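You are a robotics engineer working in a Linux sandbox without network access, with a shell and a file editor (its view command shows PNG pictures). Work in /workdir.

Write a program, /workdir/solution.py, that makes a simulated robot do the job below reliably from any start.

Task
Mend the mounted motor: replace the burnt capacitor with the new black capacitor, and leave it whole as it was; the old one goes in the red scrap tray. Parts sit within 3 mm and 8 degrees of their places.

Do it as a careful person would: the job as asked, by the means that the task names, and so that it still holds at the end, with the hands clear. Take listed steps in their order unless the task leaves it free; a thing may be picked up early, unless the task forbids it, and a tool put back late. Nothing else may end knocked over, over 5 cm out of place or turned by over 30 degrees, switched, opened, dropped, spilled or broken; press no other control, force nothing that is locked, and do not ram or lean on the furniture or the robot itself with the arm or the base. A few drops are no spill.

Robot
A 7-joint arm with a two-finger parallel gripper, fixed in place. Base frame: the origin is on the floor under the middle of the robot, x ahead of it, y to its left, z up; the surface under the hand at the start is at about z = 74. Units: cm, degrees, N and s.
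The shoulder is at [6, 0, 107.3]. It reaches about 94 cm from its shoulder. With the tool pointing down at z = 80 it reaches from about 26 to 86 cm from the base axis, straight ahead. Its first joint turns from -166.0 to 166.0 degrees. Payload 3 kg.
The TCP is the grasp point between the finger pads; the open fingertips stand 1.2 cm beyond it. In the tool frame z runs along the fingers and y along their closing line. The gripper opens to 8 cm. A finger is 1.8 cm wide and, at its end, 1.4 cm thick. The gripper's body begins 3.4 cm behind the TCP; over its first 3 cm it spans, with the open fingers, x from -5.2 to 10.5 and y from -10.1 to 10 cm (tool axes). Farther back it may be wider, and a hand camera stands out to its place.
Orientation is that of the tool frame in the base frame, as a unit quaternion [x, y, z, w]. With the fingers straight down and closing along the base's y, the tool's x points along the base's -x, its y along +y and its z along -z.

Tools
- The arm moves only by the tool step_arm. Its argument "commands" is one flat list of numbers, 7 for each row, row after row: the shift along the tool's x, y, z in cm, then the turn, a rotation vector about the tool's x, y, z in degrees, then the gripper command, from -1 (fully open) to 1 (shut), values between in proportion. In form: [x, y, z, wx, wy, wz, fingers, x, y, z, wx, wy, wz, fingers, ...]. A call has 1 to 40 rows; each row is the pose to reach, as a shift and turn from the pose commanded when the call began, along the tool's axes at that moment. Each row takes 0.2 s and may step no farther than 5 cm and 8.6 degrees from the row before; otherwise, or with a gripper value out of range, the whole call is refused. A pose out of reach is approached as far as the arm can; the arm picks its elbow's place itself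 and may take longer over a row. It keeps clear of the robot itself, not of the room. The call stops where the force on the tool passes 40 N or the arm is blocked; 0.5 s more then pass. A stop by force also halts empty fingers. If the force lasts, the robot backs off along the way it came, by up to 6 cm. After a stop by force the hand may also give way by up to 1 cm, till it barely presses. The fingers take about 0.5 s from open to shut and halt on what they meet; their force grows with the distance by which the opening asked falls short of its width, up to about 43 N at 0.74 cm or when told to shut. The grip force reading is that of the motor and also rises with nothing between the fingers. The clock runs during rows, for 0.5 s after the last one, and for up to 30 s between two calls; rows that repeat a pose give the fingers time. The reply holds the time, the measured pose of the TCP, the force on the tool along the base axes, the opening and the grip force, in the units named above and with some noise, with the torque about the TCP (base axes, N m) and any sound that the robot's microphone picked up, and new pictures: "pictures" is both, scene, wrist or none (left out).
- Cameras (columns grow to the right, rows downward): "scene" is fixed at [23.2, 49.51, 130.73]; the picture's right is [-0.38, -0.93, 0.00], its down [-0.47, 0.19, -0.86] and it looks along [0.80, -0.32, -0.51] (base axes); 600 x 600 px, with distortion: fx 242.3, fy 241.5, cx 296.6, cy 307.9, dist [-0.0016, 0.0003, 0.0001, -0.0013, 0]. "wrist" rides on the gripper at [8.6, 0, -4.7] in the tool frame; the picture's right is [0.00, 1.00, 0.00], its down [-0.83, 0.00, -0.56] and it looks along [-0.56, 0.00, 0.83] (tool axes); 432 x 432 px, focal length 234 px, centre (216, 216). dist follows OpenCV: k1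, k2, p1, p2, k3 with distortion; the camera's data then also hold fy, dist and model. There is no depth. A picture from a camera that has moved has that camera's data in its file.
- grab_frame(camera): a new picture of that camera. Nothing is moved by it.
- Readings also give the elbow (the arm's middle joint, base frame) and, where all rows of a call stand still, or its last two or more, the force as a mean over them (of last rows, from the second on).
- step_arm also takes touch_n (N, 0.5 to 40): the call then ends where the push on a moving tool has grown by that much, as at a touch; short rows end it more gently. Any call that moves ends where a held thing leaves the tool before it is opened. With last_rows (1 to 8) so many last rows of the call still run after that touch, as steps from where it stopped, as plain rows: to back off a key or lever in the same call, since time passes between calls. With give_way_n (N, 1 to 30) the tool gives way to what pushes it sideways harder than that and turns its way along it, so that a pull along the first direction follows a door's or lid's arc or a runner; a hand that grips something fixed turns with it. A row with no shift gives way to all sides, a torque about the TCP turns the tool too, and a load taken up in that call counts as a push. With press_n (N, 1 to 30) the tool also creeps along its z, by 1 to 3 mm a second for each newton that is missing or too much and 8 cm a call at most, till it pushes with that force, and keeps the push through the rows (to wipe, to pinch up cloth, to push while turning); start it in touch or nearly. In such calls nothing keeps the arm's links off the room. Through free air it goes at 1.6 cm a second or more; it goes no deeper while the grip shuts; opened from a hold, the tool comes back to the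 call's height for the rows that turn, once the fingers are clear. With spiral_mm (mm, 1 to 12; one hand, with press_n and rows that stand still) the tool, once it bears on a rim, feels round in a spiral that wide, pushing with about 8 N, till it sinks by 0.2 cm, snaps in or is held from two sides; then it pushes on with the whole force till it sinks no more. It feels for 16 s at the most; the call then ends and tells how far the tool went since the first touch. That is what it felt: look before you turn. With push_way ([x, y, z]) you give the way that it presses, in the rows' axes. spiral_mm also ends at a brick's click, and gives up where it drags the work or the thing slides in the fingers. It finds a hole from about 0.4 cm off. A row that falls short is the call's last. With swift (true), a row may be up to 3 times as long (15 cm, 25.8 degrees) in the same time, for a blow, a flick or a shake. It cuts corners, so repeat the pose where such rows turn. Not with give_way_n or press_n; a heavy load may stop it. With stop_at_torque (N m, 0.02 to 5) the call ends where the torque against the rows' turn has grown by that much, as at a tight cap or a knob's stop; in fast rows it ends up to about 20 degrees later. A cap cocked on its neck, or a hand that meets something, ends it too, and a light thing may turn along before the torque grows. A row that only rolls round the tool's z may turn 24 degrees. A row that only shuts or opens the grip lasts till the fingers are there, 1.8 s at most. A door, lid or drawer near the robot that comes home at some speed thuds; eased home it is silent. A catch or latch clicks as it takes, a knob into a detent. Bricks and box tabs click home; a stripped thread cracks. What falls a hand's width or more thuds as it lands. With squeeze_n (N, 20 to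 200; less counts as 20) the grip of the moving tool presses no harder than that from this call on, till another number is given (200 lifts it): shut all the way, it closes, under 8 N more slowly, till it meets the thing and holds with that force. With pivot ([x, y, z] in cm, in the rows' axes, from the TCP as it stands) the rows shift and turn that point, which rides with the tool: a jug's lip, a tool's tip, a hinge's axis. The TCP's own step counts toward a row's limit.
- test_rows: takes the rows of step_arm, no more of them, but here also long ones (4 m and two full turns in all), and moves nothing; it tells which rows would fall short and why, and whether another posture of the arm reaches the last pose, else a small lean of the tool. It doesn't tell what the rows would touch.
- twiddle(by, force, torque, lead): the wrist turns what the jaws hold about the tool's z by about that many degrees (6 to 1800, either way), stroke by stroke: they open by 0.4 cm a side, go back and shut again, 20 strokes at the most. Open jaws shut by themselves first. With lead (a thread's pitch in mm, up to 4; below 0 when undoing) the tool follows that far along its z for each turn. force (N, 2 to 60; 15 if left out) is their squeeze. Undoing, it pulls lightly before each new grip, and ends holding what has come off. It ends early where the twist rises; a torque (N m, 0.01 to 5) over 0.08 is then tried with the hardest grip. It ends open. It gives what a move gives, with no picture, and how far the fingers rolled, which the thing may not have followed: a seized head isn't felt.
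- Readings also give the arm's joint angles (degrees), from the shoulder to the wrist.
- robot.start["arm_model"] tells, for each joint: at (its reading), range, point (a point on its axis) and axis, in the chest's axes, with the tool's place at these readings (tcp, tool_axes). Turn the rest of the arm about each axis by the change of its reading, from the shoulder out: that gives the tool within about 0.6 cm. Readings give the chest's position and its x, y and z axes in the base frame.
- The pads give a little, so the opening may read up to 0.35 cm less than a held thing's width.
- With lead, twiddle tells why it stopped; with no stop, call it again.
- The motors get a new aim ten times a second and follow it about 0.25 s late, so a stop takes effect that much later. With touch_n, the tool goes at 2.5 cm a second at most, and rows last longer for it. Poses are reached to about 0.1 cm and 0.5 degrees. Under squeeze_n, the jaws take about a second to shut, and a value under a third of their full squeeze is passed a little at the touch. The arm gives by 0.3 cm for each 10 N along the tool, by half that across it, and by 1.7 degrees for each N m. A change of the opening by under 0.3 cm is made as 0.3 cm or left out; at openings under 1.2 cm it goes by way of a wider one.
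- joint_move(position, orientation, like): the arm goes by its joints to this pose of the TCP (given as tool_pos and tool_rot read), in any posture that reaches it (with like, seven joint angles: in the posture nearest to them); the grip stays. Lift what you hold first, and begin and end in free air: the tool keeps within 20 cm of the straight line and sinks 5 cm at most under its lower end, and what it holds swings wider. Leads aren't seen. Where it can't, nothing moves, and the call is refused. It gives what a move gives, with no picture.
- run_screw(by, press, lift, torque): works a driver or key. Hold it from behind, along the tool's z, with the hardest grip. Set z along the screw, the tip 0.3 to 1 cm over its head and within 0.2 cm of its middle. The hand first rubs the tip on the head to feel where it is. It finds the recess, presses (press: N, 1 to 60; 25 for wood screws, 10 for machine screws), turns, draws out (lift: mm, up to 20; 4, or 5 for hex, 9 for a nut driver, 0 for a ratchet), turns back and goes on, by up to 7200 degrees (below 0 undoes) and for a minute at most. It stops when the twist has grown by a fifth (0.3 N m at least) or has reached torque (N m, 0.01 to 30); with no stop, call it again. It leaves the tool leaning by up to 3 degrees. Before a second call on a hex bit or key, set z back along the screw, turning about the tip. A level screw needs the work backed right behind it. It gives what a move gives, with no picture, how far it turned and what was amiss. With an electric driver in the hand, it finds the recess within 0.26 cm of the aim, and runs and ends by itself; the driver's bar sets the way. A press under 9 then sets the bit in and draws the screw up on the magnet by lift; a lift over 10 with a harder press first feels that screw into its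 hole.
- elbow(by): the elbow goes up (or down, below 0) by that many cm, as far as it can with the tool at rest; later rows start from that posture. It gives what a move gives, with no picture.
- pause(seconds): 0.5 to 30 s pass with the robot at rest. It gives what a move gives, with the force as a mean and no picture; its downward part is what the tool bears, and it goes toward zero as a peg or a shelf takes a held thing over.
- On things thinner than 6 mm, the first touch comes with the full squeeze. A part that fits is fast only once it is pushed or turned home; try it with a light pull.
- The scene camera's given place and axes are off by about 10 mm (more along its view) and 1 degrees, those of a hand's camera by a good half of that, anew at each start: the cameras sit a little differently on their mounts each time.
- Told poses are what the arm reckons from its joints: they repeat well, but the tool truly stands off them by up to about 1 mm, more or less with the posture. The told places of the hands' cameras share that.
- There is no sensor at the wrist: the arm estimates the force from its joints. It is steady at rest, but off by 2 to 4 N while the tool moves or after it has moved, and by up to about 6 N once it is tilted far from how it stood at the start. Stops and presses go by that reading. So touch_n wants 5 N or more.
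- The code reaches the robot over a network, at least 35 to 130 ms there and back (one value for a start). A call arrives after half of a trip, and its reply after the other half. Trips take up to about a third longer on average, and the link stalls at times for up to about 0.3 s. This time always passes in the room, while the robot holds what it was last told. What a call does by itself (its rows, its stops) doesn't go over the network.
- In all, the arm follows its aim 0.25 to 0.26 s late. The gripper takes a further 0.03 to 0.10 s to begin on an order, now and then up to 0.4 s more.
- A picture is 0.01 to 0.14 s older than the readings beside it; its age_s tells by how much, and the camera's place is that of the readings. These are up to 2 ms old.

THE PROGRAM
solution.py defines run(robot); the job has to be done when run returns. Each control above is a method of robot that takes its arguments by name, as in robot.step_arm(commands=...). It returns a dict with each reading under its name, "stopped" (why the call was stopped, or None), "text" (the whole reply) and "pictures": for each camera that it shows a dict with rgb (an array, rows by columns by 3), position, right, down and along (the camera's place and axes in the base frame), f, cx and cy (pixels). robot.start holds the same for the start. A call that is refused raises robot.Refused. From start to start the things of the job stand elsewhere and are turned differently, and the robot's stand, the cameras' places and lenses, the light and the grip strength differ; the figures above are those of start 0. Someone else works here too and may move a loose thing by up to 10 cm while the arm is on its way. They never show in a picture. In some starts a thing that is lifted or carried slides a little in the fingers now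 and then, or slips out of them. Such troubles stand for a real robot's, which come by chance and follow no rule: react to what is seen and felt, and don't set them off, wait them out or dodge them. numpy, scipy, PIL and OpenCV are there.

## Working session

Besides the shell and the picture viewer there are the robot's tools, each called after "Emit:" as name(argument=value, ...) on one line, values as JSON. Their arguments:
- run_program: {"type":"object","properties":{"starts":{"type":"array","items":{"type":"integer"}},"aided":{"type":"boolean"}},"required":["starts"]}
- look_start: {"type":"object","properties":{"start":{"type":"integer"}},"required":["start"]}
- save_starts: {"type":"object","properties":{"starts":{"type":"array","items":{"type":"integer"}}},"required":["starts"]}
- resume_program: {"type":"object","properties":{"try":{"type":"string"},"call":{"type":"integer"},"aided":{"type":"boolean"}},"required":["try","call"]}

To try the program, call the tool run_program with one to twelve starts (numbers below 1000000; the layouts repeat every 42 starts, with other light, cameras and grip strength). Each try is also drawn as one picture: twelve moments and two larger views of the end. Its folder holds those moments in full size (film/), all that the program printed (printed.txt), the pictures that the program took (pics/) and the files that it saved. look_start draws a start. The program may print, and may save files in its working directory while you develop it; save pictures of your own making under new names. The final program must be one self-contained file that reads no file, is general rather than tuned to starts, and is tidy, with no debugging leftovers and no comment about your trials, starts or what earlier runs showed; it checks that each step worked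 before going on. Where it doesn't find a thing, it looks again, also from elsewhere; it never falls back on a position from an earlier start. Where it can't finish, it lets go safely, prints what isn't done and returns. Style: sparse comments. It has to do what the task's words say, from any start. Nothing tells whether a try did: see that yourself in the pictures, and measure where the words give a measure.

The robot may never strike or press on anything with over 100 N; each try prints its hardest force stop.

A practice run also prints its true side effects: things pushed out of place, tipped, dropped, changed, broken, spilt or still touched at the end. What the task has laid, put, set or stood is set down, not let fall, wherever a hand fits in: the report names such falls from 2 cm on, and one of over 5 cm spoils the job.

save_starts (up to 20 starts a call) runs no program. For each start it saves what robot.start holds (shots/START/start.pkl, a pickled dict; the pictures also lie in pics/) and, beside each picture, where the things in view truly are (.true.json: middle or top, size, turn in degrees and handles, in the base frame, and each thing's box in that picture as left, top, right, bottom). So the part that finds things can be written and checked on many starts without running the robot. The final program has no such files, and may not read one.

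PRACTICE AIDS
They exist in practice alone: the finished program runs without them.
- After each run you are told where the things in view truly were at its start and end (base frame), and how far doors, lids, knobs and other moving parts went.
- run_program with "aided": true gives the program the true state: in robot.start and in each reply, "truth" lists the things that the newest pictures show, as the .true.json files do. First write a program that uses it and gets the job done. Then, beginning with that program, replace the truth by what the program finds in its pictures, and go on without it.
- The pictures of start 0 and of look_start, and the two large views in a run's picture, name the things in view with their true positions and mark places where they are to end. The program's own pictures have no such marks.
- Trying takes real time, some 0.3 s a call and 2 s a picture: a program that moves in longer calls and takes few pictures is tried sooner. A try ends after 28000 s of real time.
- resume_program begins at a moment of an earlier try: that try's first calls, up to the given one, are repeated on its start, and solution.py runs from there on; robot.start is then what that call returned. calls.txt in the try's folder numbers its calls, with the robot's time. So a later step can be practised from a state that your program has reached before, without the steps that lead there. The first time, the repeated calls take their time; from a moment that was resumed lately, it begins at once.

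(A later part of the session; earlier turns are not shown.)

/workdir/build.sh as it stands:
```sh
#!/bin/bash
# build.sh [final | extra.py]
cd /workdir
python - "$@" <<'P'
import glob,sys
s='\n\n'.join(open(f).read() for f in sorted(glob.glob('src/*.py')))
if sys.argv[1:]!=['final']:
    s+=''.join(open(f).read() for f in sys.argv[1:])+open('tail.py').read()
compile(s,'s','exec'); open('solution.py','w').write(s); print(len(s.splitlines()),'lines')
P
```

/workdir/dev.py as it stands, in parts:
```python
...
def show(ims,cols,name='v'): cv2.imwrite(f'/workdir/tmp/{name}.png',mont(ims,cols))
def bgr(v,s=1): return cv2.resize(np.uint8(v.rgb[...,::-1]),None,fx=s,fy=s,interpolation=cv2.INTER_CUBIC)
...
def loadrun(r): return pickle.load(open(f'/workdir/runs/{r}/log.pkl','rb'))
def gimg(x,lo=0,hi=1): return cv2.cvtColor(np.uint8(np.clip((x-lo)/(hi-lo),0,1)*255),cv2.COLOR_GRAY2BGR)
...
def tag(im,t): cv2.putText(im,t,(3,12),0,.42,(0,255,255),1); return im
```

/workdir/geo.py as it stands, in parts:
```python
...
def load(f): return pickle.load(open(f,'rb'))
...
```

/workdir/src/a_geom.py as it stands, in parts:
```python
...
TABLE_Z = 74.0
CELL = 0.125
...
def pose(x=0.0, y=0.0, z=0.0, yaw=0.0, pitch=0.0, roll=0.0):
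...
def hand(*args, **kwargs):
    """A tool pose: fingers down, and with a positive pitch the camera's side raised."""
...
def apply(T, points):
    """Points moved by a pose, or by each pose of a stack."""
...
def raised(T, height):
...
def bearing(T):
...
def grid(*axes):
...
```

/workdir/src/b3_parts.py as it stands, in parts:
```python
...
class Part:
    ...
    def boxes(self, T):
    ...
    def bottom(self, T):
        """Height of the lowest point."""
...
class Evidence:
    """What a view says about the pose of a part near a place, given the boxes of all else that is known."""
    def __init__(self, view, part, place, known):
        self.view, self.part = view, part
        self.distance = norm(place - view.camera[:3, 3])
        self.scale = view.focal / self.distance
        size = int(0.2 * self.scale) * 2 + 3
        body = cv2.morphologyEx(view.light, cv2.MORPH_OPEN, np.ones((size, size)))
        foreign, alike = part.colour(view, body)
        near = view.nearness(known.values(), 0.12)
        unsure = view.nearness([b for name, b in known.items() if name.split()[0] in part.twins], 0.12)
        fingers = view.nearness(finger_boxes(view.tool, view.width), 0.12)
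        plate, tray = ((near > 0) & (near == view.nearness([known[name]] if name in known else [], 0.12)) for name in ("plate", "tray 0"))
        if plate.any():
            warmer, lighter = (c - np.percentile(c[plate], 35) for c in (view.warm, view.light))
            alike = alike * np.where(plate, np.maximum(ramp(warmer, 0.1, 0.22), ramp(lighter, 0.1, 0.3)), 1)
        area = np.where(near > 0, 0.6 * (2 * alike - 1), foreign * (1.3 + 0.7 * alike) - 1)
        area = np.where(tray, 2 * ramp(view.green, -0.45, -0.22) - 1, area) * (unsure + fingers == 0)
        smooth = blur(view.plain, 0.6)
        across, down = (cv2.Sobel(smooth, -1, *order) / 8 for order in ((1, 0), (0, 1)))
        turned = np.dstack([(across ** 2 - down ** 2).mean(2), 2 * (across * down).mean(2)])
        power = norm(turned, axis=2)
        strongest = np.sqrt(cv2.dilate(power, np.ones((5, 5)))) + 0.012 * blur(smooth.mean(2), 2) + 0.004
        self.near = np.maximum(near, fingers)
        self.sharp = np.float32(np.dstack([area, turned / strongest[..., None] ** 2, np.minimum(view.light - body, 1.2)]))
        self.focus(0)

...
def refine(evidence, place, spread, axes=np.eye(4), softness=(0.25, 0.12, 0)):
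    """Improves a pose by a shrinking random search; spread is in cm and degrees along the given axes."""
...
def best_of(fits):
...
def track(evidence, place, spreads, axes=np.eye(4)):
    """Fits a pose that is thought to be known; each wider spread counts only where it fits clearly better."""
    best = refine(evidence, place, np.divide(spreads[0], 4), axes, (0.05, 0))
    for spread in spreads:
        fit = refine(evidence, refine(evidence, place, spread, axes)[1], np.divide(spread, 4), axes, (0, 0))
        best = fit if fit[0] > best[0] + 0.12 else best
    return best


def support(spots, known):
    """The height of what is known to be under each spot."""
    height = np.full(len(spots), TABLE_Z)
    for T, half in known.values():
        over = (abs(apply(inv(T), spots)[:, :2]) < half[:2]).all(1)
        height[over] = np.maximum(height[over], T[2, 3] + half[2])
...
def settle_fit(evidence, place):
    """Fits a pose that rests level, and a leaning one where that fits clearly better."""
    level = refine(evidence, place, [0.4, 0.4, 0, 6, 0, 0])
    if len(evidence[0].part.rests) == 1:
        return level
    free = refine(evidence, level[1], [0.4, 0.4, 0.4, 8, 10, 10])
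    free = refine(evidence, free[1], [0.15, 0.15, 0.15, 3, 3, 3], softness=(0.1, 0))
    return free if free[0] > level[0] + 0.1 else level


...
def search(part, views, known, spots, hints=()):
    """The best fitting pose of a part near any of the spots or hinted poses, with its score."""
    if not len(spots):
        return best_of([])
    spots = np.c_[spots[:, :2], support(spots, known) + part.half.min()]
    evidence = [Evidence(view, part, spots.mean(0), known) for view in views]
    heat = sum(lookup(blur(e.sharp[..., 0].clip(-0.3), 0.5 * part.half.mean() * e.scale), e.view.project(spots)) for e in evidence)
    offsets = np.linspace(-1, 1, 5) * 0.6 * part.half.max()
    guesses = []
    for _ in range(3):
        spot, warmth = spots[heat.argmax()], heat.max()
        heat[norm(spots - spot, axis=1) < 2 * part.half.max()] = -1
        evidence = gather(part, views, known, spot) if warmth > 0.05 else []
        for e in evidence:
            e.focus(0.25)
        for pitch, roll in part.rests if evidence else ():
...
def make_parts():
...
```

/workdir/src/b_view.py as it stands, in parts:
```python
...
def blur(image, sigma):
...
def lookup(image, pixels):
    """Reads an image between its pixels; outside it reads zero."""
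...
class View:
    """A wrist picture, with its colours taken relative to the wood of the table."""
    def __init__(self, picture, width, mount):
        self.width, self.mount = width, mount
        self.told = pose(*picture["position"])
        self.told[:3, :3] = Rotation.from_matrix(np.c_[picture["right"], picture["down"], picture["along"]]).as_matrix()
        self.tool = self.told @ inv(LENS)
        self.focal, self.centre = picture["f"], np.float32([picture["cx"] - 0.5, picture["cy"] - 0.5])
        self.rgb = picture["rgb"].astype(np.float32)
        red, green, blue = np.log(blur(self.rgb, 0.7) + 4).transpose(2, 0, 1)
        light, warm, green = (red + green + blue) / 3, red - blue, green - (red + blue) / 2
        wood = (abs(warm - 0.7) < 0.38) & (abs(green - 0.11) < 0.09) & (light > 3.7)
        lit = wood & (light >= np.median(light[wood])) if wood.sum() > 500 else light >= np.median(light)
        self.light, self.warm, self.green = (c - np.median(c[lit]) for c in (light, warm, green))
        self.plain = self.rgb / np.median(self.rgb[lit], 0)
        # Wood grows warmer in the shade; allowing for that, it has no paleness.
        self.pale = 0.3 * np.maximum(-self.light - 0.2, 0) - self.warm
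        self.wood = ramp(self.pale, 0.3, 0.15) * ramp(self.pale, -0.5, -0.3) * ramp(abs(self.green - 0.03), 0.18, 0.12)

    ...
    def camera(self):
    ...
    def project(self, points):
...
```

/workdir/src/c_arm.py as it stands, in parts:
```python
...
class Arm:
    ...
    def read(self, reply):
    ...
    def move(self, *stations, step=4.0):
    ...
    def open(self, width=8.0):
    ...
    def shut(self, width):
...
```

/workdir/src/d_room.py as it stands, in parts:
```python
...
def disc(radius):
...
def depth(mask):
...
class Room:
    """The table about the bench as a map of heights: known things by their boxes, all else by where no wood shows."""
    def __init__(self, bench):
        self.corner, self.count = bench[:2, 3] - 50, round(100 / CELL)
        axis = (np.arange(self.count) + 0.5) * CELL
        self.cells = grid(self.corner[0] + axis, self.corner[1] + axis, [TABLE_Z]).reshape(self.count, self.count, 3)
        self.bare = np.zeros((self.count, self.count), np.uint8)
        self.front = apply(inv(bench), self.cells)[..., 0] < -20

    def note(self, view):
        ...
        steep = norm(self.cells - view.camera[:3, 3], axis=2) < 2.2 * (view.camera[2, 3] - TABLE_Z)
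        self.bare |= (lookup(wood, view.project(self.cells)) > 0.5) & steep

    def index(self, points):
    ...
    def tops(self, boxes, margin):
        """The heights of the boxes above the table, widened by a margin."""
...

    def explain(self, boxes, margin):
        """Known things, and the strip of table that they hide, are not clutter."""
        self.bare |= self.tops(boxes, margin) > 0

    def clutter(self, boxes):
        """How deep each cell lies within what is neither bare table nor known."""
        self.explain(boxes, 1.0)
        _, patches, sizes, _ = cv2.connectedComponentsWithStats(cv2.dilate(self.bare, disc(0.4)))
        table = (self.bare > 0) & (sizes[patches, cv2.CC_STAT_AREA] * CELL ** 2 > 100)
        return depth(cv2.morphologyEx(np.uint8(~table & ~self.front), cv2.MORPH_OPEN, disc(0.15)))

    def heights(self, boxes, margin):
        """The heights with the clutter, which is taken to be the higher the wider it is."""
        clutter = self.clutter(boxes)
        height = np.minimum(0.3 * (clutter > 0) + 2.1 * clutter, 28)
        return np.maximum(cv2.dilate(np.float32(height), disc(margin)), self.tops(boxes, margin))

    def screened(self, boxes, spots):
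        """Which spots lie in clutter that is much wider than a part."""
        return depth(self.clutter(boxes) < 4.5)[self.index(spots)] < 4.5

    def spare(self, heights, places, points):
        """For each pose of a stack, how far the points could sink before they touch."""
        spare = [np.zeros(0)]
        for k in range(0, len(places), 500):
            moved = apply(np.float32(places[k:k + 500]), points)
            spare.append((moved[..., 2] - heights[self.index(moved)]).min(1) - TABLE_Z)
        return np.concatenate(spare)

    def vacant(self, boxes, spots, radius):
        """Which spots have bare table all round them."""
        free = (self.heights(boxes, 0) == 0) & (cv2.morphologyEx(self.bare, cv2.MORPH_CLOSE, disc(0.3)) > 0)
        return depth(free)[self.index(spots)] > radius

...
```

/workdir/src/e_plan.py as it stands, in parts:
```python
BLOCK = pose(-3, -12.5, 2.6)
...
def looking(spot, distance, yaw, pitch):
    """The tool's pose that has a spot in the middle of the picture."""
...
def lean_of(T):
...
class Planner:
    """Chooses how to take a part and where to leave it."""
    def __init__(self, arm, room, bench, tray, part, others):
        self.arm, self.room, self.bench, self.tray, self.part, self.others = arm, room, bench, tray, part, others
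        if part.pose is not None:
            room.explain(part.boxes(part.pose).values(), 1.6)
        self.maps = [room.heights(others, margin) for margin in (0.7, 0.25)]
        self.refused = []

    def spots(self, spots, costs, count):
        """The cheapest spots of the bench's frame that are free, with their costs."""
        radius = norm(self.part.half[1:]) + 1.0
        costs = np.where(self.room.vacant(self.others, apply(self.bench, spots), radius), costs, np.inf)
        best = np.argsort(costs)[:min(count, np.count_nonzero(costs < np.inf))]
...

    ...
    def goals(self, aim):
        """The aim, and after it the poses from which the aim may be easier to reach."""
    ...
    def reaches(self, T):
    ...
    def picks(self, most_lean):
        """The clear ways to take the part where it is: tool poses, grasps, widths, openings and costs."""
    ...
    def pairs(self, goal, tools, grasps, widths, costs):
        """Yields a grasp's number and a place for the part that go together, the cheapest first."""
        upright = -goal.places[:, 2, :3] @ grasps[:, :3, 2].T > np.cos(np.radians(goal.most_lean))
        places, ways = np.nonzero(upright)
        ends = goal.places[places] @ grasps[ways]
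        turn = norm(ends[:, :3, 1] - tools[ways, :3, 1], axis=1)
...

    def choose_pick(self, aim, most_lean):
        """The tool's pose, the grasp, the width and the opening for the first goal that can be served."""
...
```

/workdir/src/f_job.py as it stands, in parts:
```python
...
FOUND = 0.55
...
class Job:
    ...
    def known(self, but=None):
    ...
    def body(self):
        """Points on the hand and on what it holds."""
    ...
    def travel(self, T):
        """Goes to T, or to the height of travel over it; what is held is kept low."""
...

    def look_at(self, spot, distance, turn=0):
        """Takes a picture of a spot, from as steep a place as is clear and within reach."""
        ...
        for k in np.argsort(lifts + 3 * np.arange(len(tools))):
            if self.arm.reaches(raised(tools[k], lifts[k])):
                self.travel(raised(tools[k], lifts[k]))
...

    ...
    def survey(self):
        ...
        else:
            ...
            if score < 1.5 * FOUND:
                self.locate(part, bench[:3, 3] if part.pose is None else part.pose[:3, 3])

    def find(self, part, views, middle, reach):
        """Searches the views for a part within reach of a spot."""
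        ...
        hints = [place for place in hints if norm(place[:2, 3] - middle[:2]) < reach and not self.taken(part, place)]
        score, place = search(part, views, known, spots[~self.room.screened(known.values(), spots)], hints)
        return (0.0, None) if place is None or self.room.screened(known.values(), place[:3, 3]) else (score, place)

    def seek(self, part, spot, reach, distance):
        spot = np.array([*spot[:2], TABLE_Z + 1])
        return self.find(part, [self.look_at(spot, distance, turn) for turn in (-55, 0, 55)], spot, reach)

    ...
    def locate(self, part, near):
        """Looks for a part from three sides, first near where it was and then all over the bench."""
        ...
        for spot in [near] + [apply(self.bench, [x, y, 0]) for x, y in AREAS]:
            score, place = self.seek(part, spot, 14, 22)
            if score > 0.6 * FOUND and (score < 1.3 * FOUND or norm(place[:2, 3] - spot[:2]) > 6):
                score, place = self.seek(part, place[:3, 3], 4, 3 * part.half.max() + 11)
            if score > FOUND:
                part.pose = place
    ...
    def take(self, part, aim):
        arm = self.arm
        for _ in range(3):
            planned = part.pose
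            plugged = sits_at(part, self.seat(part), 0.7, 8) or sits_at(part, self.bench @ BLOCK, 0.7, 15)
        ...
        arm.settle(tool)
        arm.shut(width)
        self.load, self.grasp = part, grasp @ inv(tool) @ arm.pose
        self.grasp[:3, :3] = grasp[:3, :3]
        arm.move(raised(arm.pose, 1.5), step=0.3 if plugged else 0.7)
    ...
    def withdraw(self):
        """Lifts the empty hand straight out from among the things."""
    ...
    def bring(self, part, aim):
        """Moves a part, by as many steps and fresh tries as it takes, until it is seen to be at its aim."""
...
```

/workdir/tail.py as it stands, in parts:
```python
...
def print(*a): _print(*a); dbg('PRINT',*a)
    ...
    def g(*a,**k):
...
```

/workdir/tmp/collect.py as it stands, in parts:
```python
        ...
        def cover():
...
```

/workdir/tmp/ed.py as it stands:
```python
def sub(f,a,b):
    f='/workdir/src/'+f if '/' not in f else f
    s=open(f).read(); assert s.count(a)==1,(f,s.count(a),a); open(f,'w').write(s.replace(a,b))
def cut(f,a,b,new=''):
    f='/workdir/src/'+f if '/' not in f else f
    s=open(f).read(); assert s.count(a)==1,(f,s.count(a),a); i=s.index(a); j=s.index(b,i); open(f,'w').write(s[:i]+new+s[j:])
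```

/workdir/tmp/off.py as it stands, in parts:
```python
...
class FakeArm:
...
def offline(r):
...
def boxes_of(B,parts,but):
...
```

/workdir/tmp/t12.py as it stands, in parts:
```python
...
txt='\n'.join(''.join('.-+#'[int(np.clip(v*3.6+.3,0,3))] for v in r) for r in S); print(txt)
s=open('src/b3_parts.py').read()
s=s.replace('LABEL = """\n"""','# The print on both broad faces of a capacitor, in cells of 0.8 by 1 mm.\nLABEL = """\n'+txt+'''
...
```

```bash
cd /workdir; cat runs/020_start22/printed.txt | tail -20 | cut -c1-200; tail -22 runs/020_start22/log.txt | cut -c1-170; tail -3 runs/020_start22/calls.txt; echo; sed -n '/slipped/,$p' runs/020_start1/log.txt | cut -c1-160 | head -40
```

```text
Trying again: the new capacitor is not where it was.
Trying again: the part slipped out of the fingers.
Trying again: the part slipped out of the fingers.
 120.2 search new capacitor 1.71 (-16.60 -8.41 1.09|yaw 144.5 tilt 90.0 roll -0.0) ERR -0.06 -0.04 0.00 tilt 0.0 v 20 cpu 7.8
 120.2 PICK new capacitor block hand (-15.85 -8.95 1.71|-35.5 52.0 -0.0) off [0.62 0.   0.93] w 3.8 5.6 refused 0 cpu 0.4
 135.5   track new capacitor 1.48 (-16.55 -8.36 1.09|yaw 144.4 tilt 90.0 roll -0.0) d 0.07 0.1 ERR -0.01 0.01 0.00 tilt 0.0 v 21
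 137.1   track new capacitor 1.52 (-16.57 -8.42 1.09|yaw 144.5 tilt 90.0 roll -0.0) d 0.06 0.1 ERR -0.03 -0.04 0.00 tilt 0.0 v 22
 139.7   feel True left 0.04 (-15.79 -8.98 1.71|-35.4 52.0 -0.1) [-2.2, -0.4, -1.3]  
 141.1   shut 3.8 [36.5, 44.3, 15.0, 109.1, 22.7, 70.9, 25.9]
 142.4 PLACE new capacitor block (-3.00 -12.50 2.60|yaw 180.0 tilt 2.0 roll 0.0) hand (-3.58 -12.51 3.57|-0.0 -36.0 -0.0) cpu 0.0
 146.5   carried (-3.54 -12.49 5.26|-0.0 -36.5 0.1) bottom 1.8
 146.5   track new capacitor 1.92 (-2.93 -12.56 4.17|yaw 180.0 tilt 1.4 roll -0.0) d 0.11 0.0 ERR 0.03 -0.15 -0.07 tilt 0.4 v 23
 147.9   feel True left 0.06 (-3.68 -12.49 4.90|-0.1 -35.6 0.1) [1.1, -0.4, 1.6]  
 147.9   track new capacitor 1.96 (-3.07 -12.56 3.84|yaw 180.0 tilt 2.3 roll -0.1) d 0.00 0.0 ERR 0.03 -0.15 -0.10 tilt 0.3 v 24
 153.7   feel True left 0.73 (-3.65 -12.50 3.68|0.1 -36.2 -0.1) [0.4, -0.4, 2.7] 9: the force on the tool changed by as much as was asked; th 
 159.8   track new capacitor 2.17 (-3.19 -12.50 2.60|yaw 179.7 tilt 0.0 roll -0.0) d 0.19 0.3 ERR -0.07 -0.09 -0.04 tilt 0.0 v 25
 159.8 PICK cover park hand (-0.00 0.00 4.09|0.0 0.0 0.0) off [0.   0.   0.94] w 5.6 7.3999999999999995 refused 0 cpu 0.5
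 165.1   track cover 0.95 (0.01 -0.02 3.15|yaw -0.1 tilt 0.0 roll 0.0) d 0.02 0.1 ERR -0.04 -0.13 -0.14 tilt 0.0 v 26
 166.6   track cover 1.01 (0.02 0.00 3.15|yaw 0.2 tilt 0.0 roll 0.0) d 0.02 0.2 ERR -0.03 -0.11 -0.14 tilt 0.0 v 27
 169.6   feel True left 0.04 (0.03 0.03 4.10|-0.0 0.3 -0.1) [0.2, -0.3, 1.6]  
 173.9   shut 5.58 [53.2, 43.9, 13.2, 100.8, -15.1, 36.9, 30.1]
 175.7   heard pop
 175.7 PLACE cover park (-9.50 3.00 2.44|yaw 0.0 tilt 0.0 roll 0.0) hand (-9.48 3.03 3.37|0.0 0.0 0.0) cpu 0.3
 178.4 PRINT Trying again: the part slipped out of the fingers.
 192.8 search cover 1.34 (-6.71 5.16 2.44|yaw 0.1 tilt 0.0 roll 0.0) ERR -0.11 -0.03 0.05 tilt 0.0 v 30 cpu 7.7
145 191.6 s step_arm
146 192.8 s elbow
147 192.9 s grab_frame

 159.0 PRINT Trying again: the part slipped out of the fingers.
 170.4 search new capacitor 0.50 (8.52 -0.42 11.81|yaw -87.0 tilt 118.4 roll 61.3) ERR 11.35 5.29 9.92 tilt 38.4 v 29 cpu 9.1
 191.4 search new capacitor 0.72 (15.76 -0.90 7.01|yaw -88.3 tilt 81.4 roll 58.2) ERR 19.10 4.46 4.84 tilt 1.4 v 32 cpu 8.8
 191.4 PICK new capacitor seat hand (15.78 -1.51 7.90|11.1 -28.9 9.9) off [ 0.62  0.76 -0.45] w 3.9 5.7 refused 1 cpu 0.3
 209.9   track new capacitor 0.59 (15.93 -1.42 7.01|yaw -85.3 tilt 81.4 roll 58.2) d 0.55 3.0 ERR 19.29 3.95 4.84 tilt 1.4 v 33
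 209.9 PICK new capacitor seat hand (15.99 -2.03 7.90|13.2 -32.9 10.3) off [ 0.62  0.76 -0.45] w 3.9 5.7 refused 1 cpu 0.4
 216.4   track new capacitor 0.76 (15.67 -2.68 7.01|yaw -86.5 tilt 81.4 roll 58.2) d 1.28 1.2 ERR 19.02 2.69 4.84 tilt 1.4 v 34
 216.4 PRINT Trying again: the new capacitor is not where it was.
 232.1 search new capacitor 0.93 (17.83 -1.70 3.26|yaw -176.6 tilt 177.5 roll 1.3) ERR 21.03 4.10 1.61 tilt 97.5 v 37 cpu 8.5
 232.1 PICK new capacitor seat hand (17.40 -1.70 4.17|-176.1 20.1 1.4) off [-0.4   0.   -0.93] w 3.8 5.6 refused 0 cpu 0.3
 249.4   track new capacitor 0.70 (19.14 -0.98 3.26|yaw -175.1 tilt 177.5 roll 1.3) d 1.50 1.5 ERR 22.34 4.82 1.61 tilt 97.5 v 38
 249.4 PRINT Trying again: the new capacitor is not where it was.
 265.1 search new capacitor 0.76 (18.66 -0.79 2.20|yaw 5.3 tilt 91.4 roll 2.7) ERR 22.32 5.04 0.10 tilt 11.4 v 41 cpu 8.4
 265.1 PICK new capacitor seat hand (17.50 -0.97 3.72|-175.4 13.4 -2.8) off [ 1.55 -0.    1.13] w 3.8 5.6 refused 0 cpu 0.2
 282.7   track new capacitor 0.51 (19.96 -0.83 2.20|yaw 2.0 tilt 91.4 roll 2.7) d 1.30 3.3 ERR 23.63 4.97 0.10 tilt 11.4 v 42
 282.7 PRINT Trying again: the new capacitor is not where it was.
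 298.8 search new capacitor 0.77 (19.46 -1.73 2.65|yaw -175.7 tilt 161.0 roll -0.8) ERR 22.83 4.07 0.98 tilt 81.0 v 45 cpu 8.9
 298.8 PICK new capacitor seat hand (19.39 -1.75 3.66|-176.0 21.1 -0.9) off [-0.4   0.   -0.93] w 3.8 4.9 refused 0 cpu 0.3
 315.6   track new capacitor 0.86 (19.76 -1.38 2.65|yaw -175.1 tilt 161.0 roll -0.8) d 0.45 0.5 ERR 23.12 4.41 0.98 tilt 81.0 v 46
 315.6 PICK new capacitor seat hand (19.47 -1.42 3.73|-175.5 21.1 -0.9) off [-0.62  0.   -0.93] w 3.8 4.9 refused 0 cpu 0.3
 321.1   track new capacitor 0.49 (19.71 -1.45 2.65|yaw -175.2 tilt 161.0 roll -0.8) d 0.08 0.1 ERR 23.08 4.35 0.98 tilt 81.0 v 47
 323.2   track new capacitor 0.32 (21.89 -0.97 2.65|yaw -178.0 tilt 161.0 roll -0.8) d 2.23 2.7 ERR 25.25 4.82 0.98 tilt 81.0 v 48
 323.2 PRINT Trying again: the new capacitor is not where it was.
 339.3 search new capacitor 0.85 (20.40 -1.28 2.66|yaw -174.2 tilt 164.0 roll -0.3) ERR 23.74 4.52 0.99 tilt 84.0 v 51 cpu 9.1
 339.3 PICK new capacitor seat hand (20.28 -1.29 3.67|-174.3 24.0 -0.3) off [-0.4   0.   -0.93] w 3.8 4.9 refused 0 cpu 0.3
 356.5   track new capacitor 0.60 (21.07 -1.40 2.66|yaw -174.1 tilt 164.0 roll -0.3) d 0.67 0.1 ERR 24.41 4.40 0.99 tilt 84.0 v 52
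 356.5 PICK new capacitor seat hand (20.94 -1.42 3.67|-174.2 30.0 -0.3) off [-0.4   0.   -0.93] w 3.8 5.6 refused 0 cpu 0.3
 362.4   track new capacitor 0.56 (21.04 -1.44 2.66|yaw -173.5 tilt 164.0 roll -0.3) d 0.05 0.5 ERR 24.38 4.36 0.99 tilt 84.0 v 53
 364.4   track new capacitor 0.47 (21.51 -1.14 2.66|yaw -173.6 tilt 164.0 roll -0.3) d 0.56 0.1 ERR 24.85 4.66 0.99 tilt 84.0 v 54
 364.4 PICK new capacitor seat hand (21.38 -1.16 3.67|-173.8 26.0 -0.3) off [-0.4   0.   -0.93] w 3.8 5.6 refused 0 cpu 0.4
 370.2   track new capacitor 0.69 (21.20 -1.19 2.66|yaw -173.1 tilt 164.0 roll -0.3) d 0.31 0.5 ERR 24.54 4.61 0.99 tilt 84.0 v 55
 372.4   track new capacitor 0.49 (22.58 -2.15 2.66|yaw -172.6 tilt 164.0 roll -0.3) d 1.68 0.5 ERR 25.92 3.66 0.99 tilt 84.0 v 56
 375.0 PRINT Stopped, because the new capacitor is not where it was. Not done: plug the new capacitor in; put the cover back; look the work over.
 375.0 END cpu 113
```

```bash
cd /workdir && cat > tmp/s10.py <<'E'
exec(open('/workdir/tmp/off.py').read())
d,B,room,parts=offline('020_start1'); ims=[]
for k in (27,28,29):
    e=d['log'][k]; v=View(e['pic'],e['w'],d['mount']); ims.append(tag(bgr(v),f"{k} {e['name']}"))
    print(e['truth']['new black capacitor'])
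for k in (27,28,29):
    e=d['log'][k]; v=View(e['pic'],e['w'],d['mount'])
    for p in parts: p.pose=e['poses'][p.name]
    ev=Evidence(v,parts[0],apply(B,[-3,-5,2]),boxes_of(B,parts,parts[0])); ims.append(gimg(ev.sharp[...,0],-1,1))
show(ims,3)
import resource
d,B,room,parts=offline('020_start26'); new,old,cover,tray=parts
old.pose=B@pose(z=3.4); new.pose=B@BLOCK; tray.pose=d['log'][20]['poses']['tray']; cover.pose=B@pose(-6.7,5.2,2.35)
t0=time.time(); pl=Planner(FakeArm(B),room,B,tray.pose,cover,list(boxes_of(B,parts,cover).values())); print(len(pl.picks(60)[0]),[len(g.places) for g in pl.goals('park')])
pl.choose_pick('park',60); print(time.time()-t0,resource.getrusage(0).ru_maxrss/1e6,'GB')
E
python tmp/s10.py; free -g
```

```text
{'name': 'new black capacitor', 'centre': [57.6, 23.2, 76.2], 'size': [3.8, 2.0, 3.9], 'yaw': 75.0, 'tilt': 80, 'foot_top_z': [73.8, 78.5], '_n': 27}
{'name': 'new black capacitor', 'centre': [57.6, 23.2, 76.2], 'size': [3.8, 2.0, 3.9], 'yaw': 75.0, 'tilt': 80, 'foot_top_z': [73.8, 78.5], '_n': 28}
{'name': 'new black capacitor', 'centre': [57.6, 23.2, 76.2], 'size': [3.8, 2.0, 3.9], 'yaw': 75.0, 'tilt': 80, 'foot_top_z': [73.8, 78.5], '_n': 29}
2245 [2100, 168, 336, 96]
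3.3526864051818848 2.044388 GB
               total        used        free      shared  buff/cache   available
Mem:               3           0           3           0           0           3
Swap:              0           0           0
```

View /workdir/tmp/v.png

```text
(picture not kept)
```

```bash
cd /workdir && python - <<'E'
exec(open('/workdir/tmp/ed.py').read())
cut('d_room.py','    def explain(self','    def spare(','''    def clutter(self, boxes):
        """How deep each cell lies within what is neither bare table nor one of the boxes."""
        clear = self.bare | (self.tops(boxes, 1.0) > 0)
        _, patches, sizes, _ = cv2.connectedComponentsWithStats(cv2.dilate(clear, disc(0.4)))
        table = (clear > 0) & (sizes[patches, cv2.CC_STAT_AREA] * CELL ** 2 > 100)
        return depth(cv2.morphologyEx(np.uint8(~table & ~self.front), cv2.MORPH_OPEN, disc(0.15)))

    def heights(self, boxes, margin, ignored=()):
        """The heights with the clutter, which is taken to be the higher the wider it is."""
        clutter = self.clutter([*boxes, *ignored])
        height = np.minimum(0.3 * (clutter > 0) + 2.1 * clutter, 28)
        return np.maximum(cv2.dilate(np.float32(height), disc(margin)), self.tops(boxes, margin))

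    def screen(self, boxes, views):
        """Blanks out of the views the clutter that is much wider than a part."""
        wide = depth(self.clutter(boxes) < 4.5) < 4.5
        for view in views:
            pixels = grid(*map(np.arange, view.light.shape))[:, ::-1]
            rays = np.c_[(pixels - view.centre) / view.focal, np.ones(len(pixels))] @ view.camera[:3, :3].T
            ends = view.camera[:3, 3] + rays * (view.camera[2, 3] - TABLE_Z) / np.maximum(-rays[:, 2:], 0.01)
            view.blank = wide[self.index(ends)].reshape(view.light.shape)

''')
sub('d_room.py','''    def vacant(self, boxes, spots, radius):
        """Which spots have bare table all round them."""
        free = (self.heights(boxes, 0) == 0) & (cv2.morphologyEx(self.bare, cv2.MORPH_CLOSE, disc(0.3)) > 0)
''','''    def vacant(self, heights, spots, radius):
        """Which spots have bare table all round them."""
        free = (heights == 0) & (~self.front | (cv2.morphologyEx(self.bare, cv2.MORPH_CLOSE, disc(0.3)) > 0))
''')
sub('e_plan.py','''        if part.pose is not None:
            room.explain(part.boxes(part.pose).values(), 1.6)
        self.maps = [room.heights(others, margin) for margin in (0.7, 0.25)]
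''','''        shadow = [] if part.pose is None else [(T, half + 0.6) for T, half in part.boxes(part.pose).values()]
        self.maps = [room.heights(others, margin, shadow) for margin in (0.7, 0.25)]
''')
sub('e_plan.py','self.room.vacant(self.others, apply(self.bench, spots), radius)','self.room.vacant(self.maps[1], apply(self.bench, spots), radius)')
sub('e_plan.py','radius = norm(self.part.half[1:]) + 1.0','radius = norm(self.part.half[1:]) + 0.75')
sub('e_plan.py','self.arm, self.room, self.bench, self.tray, self.part, self.others = arm, room, bench, tray, part, others','self.arm, self.room, self.bench, self.tray, self.part = arm, room, bench, tray, part')
cut('e_plan.py','        upright = -goal.places','        ends = goal','''        upright = np.float32(-goal.places[:, 2, :3]) @ np.float32(grasps[:, :3, 2].T)
        places, ways = np.nonzero(upright > np.cos(np.radians(goal.most_lean)))
        cheapest = np.argsort(costs[ways] + goal.costs[places] - 8 * upright[places, ways])[:150000]
        places, ways = places[cheapest], ways[cheapest]
''')
sub('b_view.py','self.width, self.mount = width, mount','self.width, self.mount, self.blank = width, mount, False')
sub('b3_parts.py','area) * (unsure + fingers == 0)','area) * (unsure + fingers + view.blank == 0)')
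cut('f_job.py','        score, place = search(part, views, known, spots[~','    def seek(','''        self.room.screen(known.values(), views)
        score, place = search(part, views, known, spots, hints)
        floats = place is None or self.room.spare(self.room.tops(known.values(), 0.3), place[None], part.points)[0] > 0.8
        return (0.0, None) if floats else (score, place)

''')
sub('f_job.py','''        arm.shut(width)
''','''        arm.shut(width)
        self.room.bare |= self.room.tops(part.boxes(planned).values(), 1.6) > 0
''')
cut('b3_parts.py','    spots = np.c_[spots[:, :2], support','    offsets =','''    spots = np.c_[spots[:, :2], support(spots, known) + part.half.mean()]
    evidence = [Evidence(view, part, spots.mean(0), known) for view in views]
    heat = sum(lookup(blur(e.sharp[..., 0].clip(-0.1), 0.5 * part.half.mean() * e.scale), e.view.project(spots)) for e in evidence)
''')
sub('b3_parts.py','''    if not len(spots):
        return best_of([])
''','')
sub('b3_parts.py','''    for _ in range(3):
        spot, warmth''','''    for _ in range(4):
        spot, warmth''')
E
cat >> tmp/off.py <<'E'
class FakeJob(Job):
    def __init__(s,r,k):
        d=loadrun(r); s.d=d; s.bench=d['B']; s.mount=d['mount']; s.room=Room(s.bench)
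        s.new,s.old,s.cover,s.tray=s.parts=make_parts(); s.arm=FakeArm(s.bench); s.arm.held=None; s.load=None
        s.views={}
        for i,e in enumerate(d['log'][:k+1]):
            if e['grasp'] is None and (i<=8 and e['name'] in('survey','<listcomp>') or i>k-3):
                s.views[i]=View(e['pic'],e['w'],s.mount); s.room.note(s.views[i])
        for p in s.parts: p.pose=d['log'][k]['poses'][p.name]
NAMES={'new capacitor':'new black capacitor','burnt capacitor':'burnt capacitor','cover':'grey capacitor cover','tray':'scrap tray'}
def ppose(B,T):
    if T is None: return 'None'
    T=inv(B)@T
    return '(%.2f %.2f %.2f|yaw %.1f tilt %.1f roll %.1f)'%(*T[:3,3],np.degrees(np.arctan2(-T[0,1],T[1,1])),np.degrees(np.arccos(np.clip(T[2,2],-1,1))),np.degrees(np.arcsin(T[2,1])))
def perr(j,part,T,k):
    t=j.d['log'][k]['truth'].get(NAMES[part.name])
    if T is None or t is None: return ''
    c=apply(T,[0,0,-part.pins/2]); d=inv(j.bench)[:3,:3]@(c-t.get('centre',t.get('top')))
    return 'ERR %.2f %.2f %.2f tilt %.1f'%(*d,np.degrees(np.arccos(np.clip(T[2,2],-1,1)))-t.get('tilt',0))
E
cat > tmp/s11.py <<'E'
exec(open('/workdir/tmp/off.py').read())
import re
cases=[]
for r in sys.argv[2:]:
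    for l in open(f'runs/{r}/log.txt'):
        m=re.match(r' *[\d.]+ search (\w+)[a-z ]* (-?[\d.]+) (.*) v (\d+)',l)
        if m and int(m[4])>9: cases.append((r,m[1],float(m[2]),int(m[4])))
for r,name,old,k in cases[int(sys.argv[1])::2]:
    j=FakeJob(r,k); part=[p for p in j.parts if p.name.startswith(name)][0]; part.pose=None
    vs=[j.views[i] for i in (k-2,k-1,k)]; C=vs[1].camera; mid=C[:3,3]+C[:3,2]*(C[2,3]-75)/-C[2,2]
    t0=time.time(); s,T=j.find(part,vs,mid,14)
    print(r[:3],r[9:],k,name,'was %.2f now %.2f'%(old,s),ppose(j.bench,T),perr(j,part,T,k),'%.0fs'%(time.time()-t0),flush=True)
E
cat > tmp/par.sh <<'E'
#!/bin/bash
s=$1; shift; cd /workdir; export OMP_NUM_THREADS=1 OPENBLAS_NUM_THREADS=1
python $s 0 "$@" > tmp/o1.txt 2>&1 & python $s 1 "$@" > tmp/o2.txt 2>&1; wait; cat tmp/o1.txt tmp/o2.txt | sort -V
E
chmod +x tmp/par.sh; tmp/par.sh tmp/s11.py 020_start1 015_start26 020_start0 020_start26 020_start22 015_start7
```

```text
015 26 25 burnt was 0.77 now 0.77 (-0.32 1.06 4.28|yaw -35.2 tilt 22.7 roll -20.8) ERR 0.08 0.00 0.01 tilt 1.7 10s
015 26 34 burnt was 0.38 now 0.66 (-16.09 5.46 2.25|yaw 131.4 tilt 90.0 roll 90.0) ERR 0.07 -0.01 0.00 tilt 0.0 8s
015 26 37 burnt was 0.39 now 0.70 (-16.09 5.48 2.25|yaw 131.2 tilt 90.0 roll 90.0) ERR 0.07 0.01 0.00 tilt 0.0 8s
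015 26 40 burnt was -0.00 now 0.29 (-3.30 -12.70 2.54|yaw -90.2 tilt 89.9 roll 75.3) ERR 13.13 -17.36 0.28 tilt -0.1 10s
015 26 43 burnt was 0.50 now 0.88 (-16.08 5.47 2.25|yaw 131.3 tilt 90.0 roll 90.0) ERR 0.08 0.00 0.00 tilt 0.0 10s
015 26 46 burnt was 0.38 now 0.70 (-16.09 5.47 2.25|yaw 131.1 tilt 90.0 roll 90.0) ERR 0.07 0.00 0.00 tilt 0.0 8s
015 26 49 burnt was 0.32 now 0.31 (-4.23 11.66 1.58|yaw -91.3 tilt 164.3 roll -1.6) ERR 12.21 6.43 -0.24 tilt 74.3 7s
015 26 52 burnt was 0.65 now 0.00 None  9s
015 26 55 burnt was 1.25 now 0.56 (17.87 -5.74 1.92|yaw 173.7 tilt 71.7 roll -7.6) ERR 33.87 -10.79 -0.47 tilt -18.3 10s
020 0 12 new was 1.90 now 1.87 (-6.47 -17.80 0.95|yaw 123.5 tilt 90.0 roll 0.0) ERR 0.03 -0.05 0.00 tilt 0.0 8s
020 0 28 burnt was 1.09 now 1.07 (2.18 13.48 1.39|yaw 7.6 tilt 89.7 roll -0.3) ERR 0.04 -0.10 0.04 tilt -0.3 9s
020 0 33 new was 0.74 now 0.73 (-1.08 -8.04 1.85|yaw -3.7 tilt 90.0 roll 90.0) ERR 0.06 -0.03 0.00 tilt 0.0 11s
020 0 36 new was 0.97 now 0.94 (-1.09 -8.03 1.85|yaw -9.6 tilt 90.0 roll nan) ERR 0.06 -0.02 0.00 tilt -0.0 10s
020 1 24 burnt was 1.10 now 1.07 (-11.77 9.02 1.53|yaw 168.8 tilt 90.2 roll 0.4) ERR 0.03 0.02 0.23 tilt 0.2 8s
020 1 29 new was 0.50 now 0.48 (-3.30 -5.38 2.29|yaw 168.2 tilt 79.9 roll 76.8) ERR 0.13 0.02 0.11 tilt -0.1 10s
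020 1 32 new was 0.72 now 0.00 None  9s
020 1 37 new was 0.93 now 0.17 (19.09 -10.91 2.03|yaw -89.4 tilt 94.7 roll 57.1) ERR 22.26 -5.57 -0.04 tilt 14.7 9s
020 1 41 new was 0.76 now 0.00 None  9s
020 1 45 new was 0.77 now 0.00 None  9s
020 1 51 new was 0.85 now 0.00 None  9s
020 26 27 burnt was 1.08 now 1.05 (-17.88 4.97 1.35|yaw -6.7 tilt 90.0 roll 0.0) ERR 0.10 0.01 0.00 tilt -0.0 8s
020 26 37 cover was 1.29 now 1.26 (-4.50 8.67 2.30|yaw 15.6 tilt 0.0 roll 0.0) ERR 0.03 -0.03 0.05 tilt 0.0 9s
020 26 42 cover was 1.23 now 1.20 (-3.57 7.71 2.30|yaw -175.9 tilt 0.0 roll 0.0) ERR 0.06 0.01 0.05 tilt 0.0 9s
FileNotFoundError: [Errno 2] No such file or directory: '/workdir/runs/020_start22/log.pkl'
FileNotFoundError: [Errno 2] No such file or directory: '/workdir/runs/020_start22/log.pkl'
Traceback (most recent call last):
Traceback (most recent call last):
  File "/workdir/tmp/s11.py", line 9, in <module>
  File "/workdir/tmp/s11.py", line 9, in <module>
  File "<string>", line 20, in __init__
  File "<string>", line 20, in __init__
  File "<string>", line 21, in loadrun
  File "<string>", line 21, in loadrun
    j=FakeJob(r,k); part=[p for p in j.parts if p.name.startswith(name)][0]; part.pose=None
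<string>:31: RuntimeWarning: invalid value encountered in arcsin
```

```bash
cd /workdir && python - <<'E'
exec(open('/workdir/tmp/ed.py').read())
sub('d_room.py','''        self.front = apply(inv(bench), self.cells)[..., 0] < -20
''','''        ahead = apply(inv(bench), self.cells)[..., 0]
        self.front, self.back, self.solid = ahead < -20, ahead > 12, np.zeros(ahead.shape, bool)
''')
sub('d_room.py','> 0.5) & steep','> 0.5) & steep & ~self.solid')
sub('d_room.py','''    def screen(self, boxes, views):
        """Blanks out of the views the clutter that is much wider than a part."""
        wide = depth(self.clutter(boxes) < 4.5) < 4.5
''','''    def wide(self, boxes):
        """The clutter that is much wider than a part."""
        return depth(self.clutter(boxes) < 4.5) < 4.5

    def screen(self, boxes, views):
        """Blanks the wide clutter out of the views."""
        wide = self.wide(boxes)
''')
sub('f_job.py','''                self.locate(part, bench[:3, 3] if part.pose is None else part.pose[:3, 3])
''','''                self.locate(part, bench[:3, 3] if part.pose is None else part.pose[:3, 3])
        self.room.solid = self.room.back & self.room.wide(self.known().values())
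''')
cut('f_job.py','    def look_at(','            if self.arm.reaches(raised','''    def look_at(self, spot, distance, turn=0, pitch=12):
        """Takes a picture of a spot, at the nearest pitch that is clear and within reach."""
        pitches = np.array([12, 0, -12, -24])
        tools = np.array([looking(spot, distance, bearing(pose(*spot)) + turn, each) for each in pitches])
        spare = self.room.spare(self.room.heights(self.known().values(), 1.0), tools, self.body())
        lifts = np.maximum(np.maximum(1.5 - spare, TABLE_Z + 10 - tools[:, 2, 3]), 0)
        for k in np.argsort(lifts + 0.25 * abs(pitches - pitch)):
''')
sub('f_job.py','''    def seek(self, part, spot, reach, distance):''','''    def seek(self, part, spot, reach, distance, pitch):''')
sub('f_job.py','self.look_at(spot, distance, turn) for turn','self.look_at(spot, distance, turn, pitch) for turn')
cut('f_job.py','            score, place = self.seek(part, spot, 14, 22)','            if score > FOUND:','''            score, place = self.seek(part, spot, 14, 22, 12)
            if score > 0.5 * FOUND and (score < FOUND or not self.plain(part, score, place, spot)):
                score, place = self.seek(part, place[:3, 3], 4, 2 * part.half.max() + 15, 12 if part is self.tray else -10)
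''')
sub('f_job.py','(score < FOUND or not self.plain(part, score, place, spot))','(score < 1.8 * FOUND or norm(place[:2, 3] - spot[:2]) > 8 or part is self.cover and lean_of(place) > 10)')
sub('b3_parts.py','''        best = fit if fit[0] > best[0] + 0.12 else best
    return best
''','''        best = fit if fit[0] > best[0] + 0.12 else best
    return turn_over(evidence, best, 0.3)


def turn_over(evidence, fit, margin):
    """The same outline with top and bottom swapped, if that fits better."""
    other = refine(evidence, fit[1] @ pose(roll=180), [0.03, 0.03, 0.03, 0, 0, 0], softness=(0,))
    return other if other[0] > fit[0] + margin else fit
''')
sub('b3_parts.py','''    return free if free[0] > level[0] + 0.1 else level''','''    return turn_over(evidence, free if free[0] > level[0] + 0.1 else level, 0.05)''')
E
cat > tmp/x_cover.py <<'E'


def run(robot):
    job = Job(robot); job.survey(); arm=job.arm
    k=int(round(robot.start['tool_pos'][0]*100))%4
    job.take(job.cover,'park')
    pitch,roll,yaw=[(52,0,0),(-38,0,30),(0,38,0),(0,-38,40)][k]
    print('variant',k)
    T=job.bench@hand(-13,-7,6,yaw,pitch,roll)
    T=raised(T,TABLE_Z+(2.5 if roll else 1)-job.cover.bottom(T@inv(job.grasp)))
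    job.travel(T); arm.move(T,step=1); arm.open(); job.withdraw()
    job.cover.pose=None
    try: job.bring(job.cover,'seat')
    except Setback as e: print(e)
E
./build.sh tmp/x_cover.py; python - <<'E'
import pickle
for s in range(32):
    try: print(s,int(round(pickle.load(open(f'/workdir/shots/{s}/start.pkl','rb'))['tool_pos'][0]*100))%4,end='; ')
    except Exception as e: pass
E
```

```text
1348 lines
0 3; 1 3; 2 3; 3 3; 4 0; 5 1; 6 1; 7 1; 8 0; 9 3; 10 0; 11 0; 12 0; 13 2; 14 1; 15 2; 16 3; 17 0; 18 3; 19 0; 20 2; 21 2; 22 3; 23 0; 24 1; 25 2; 26 0; 27 3; 28 1; 29 2; 30 1; 31 0; 
```

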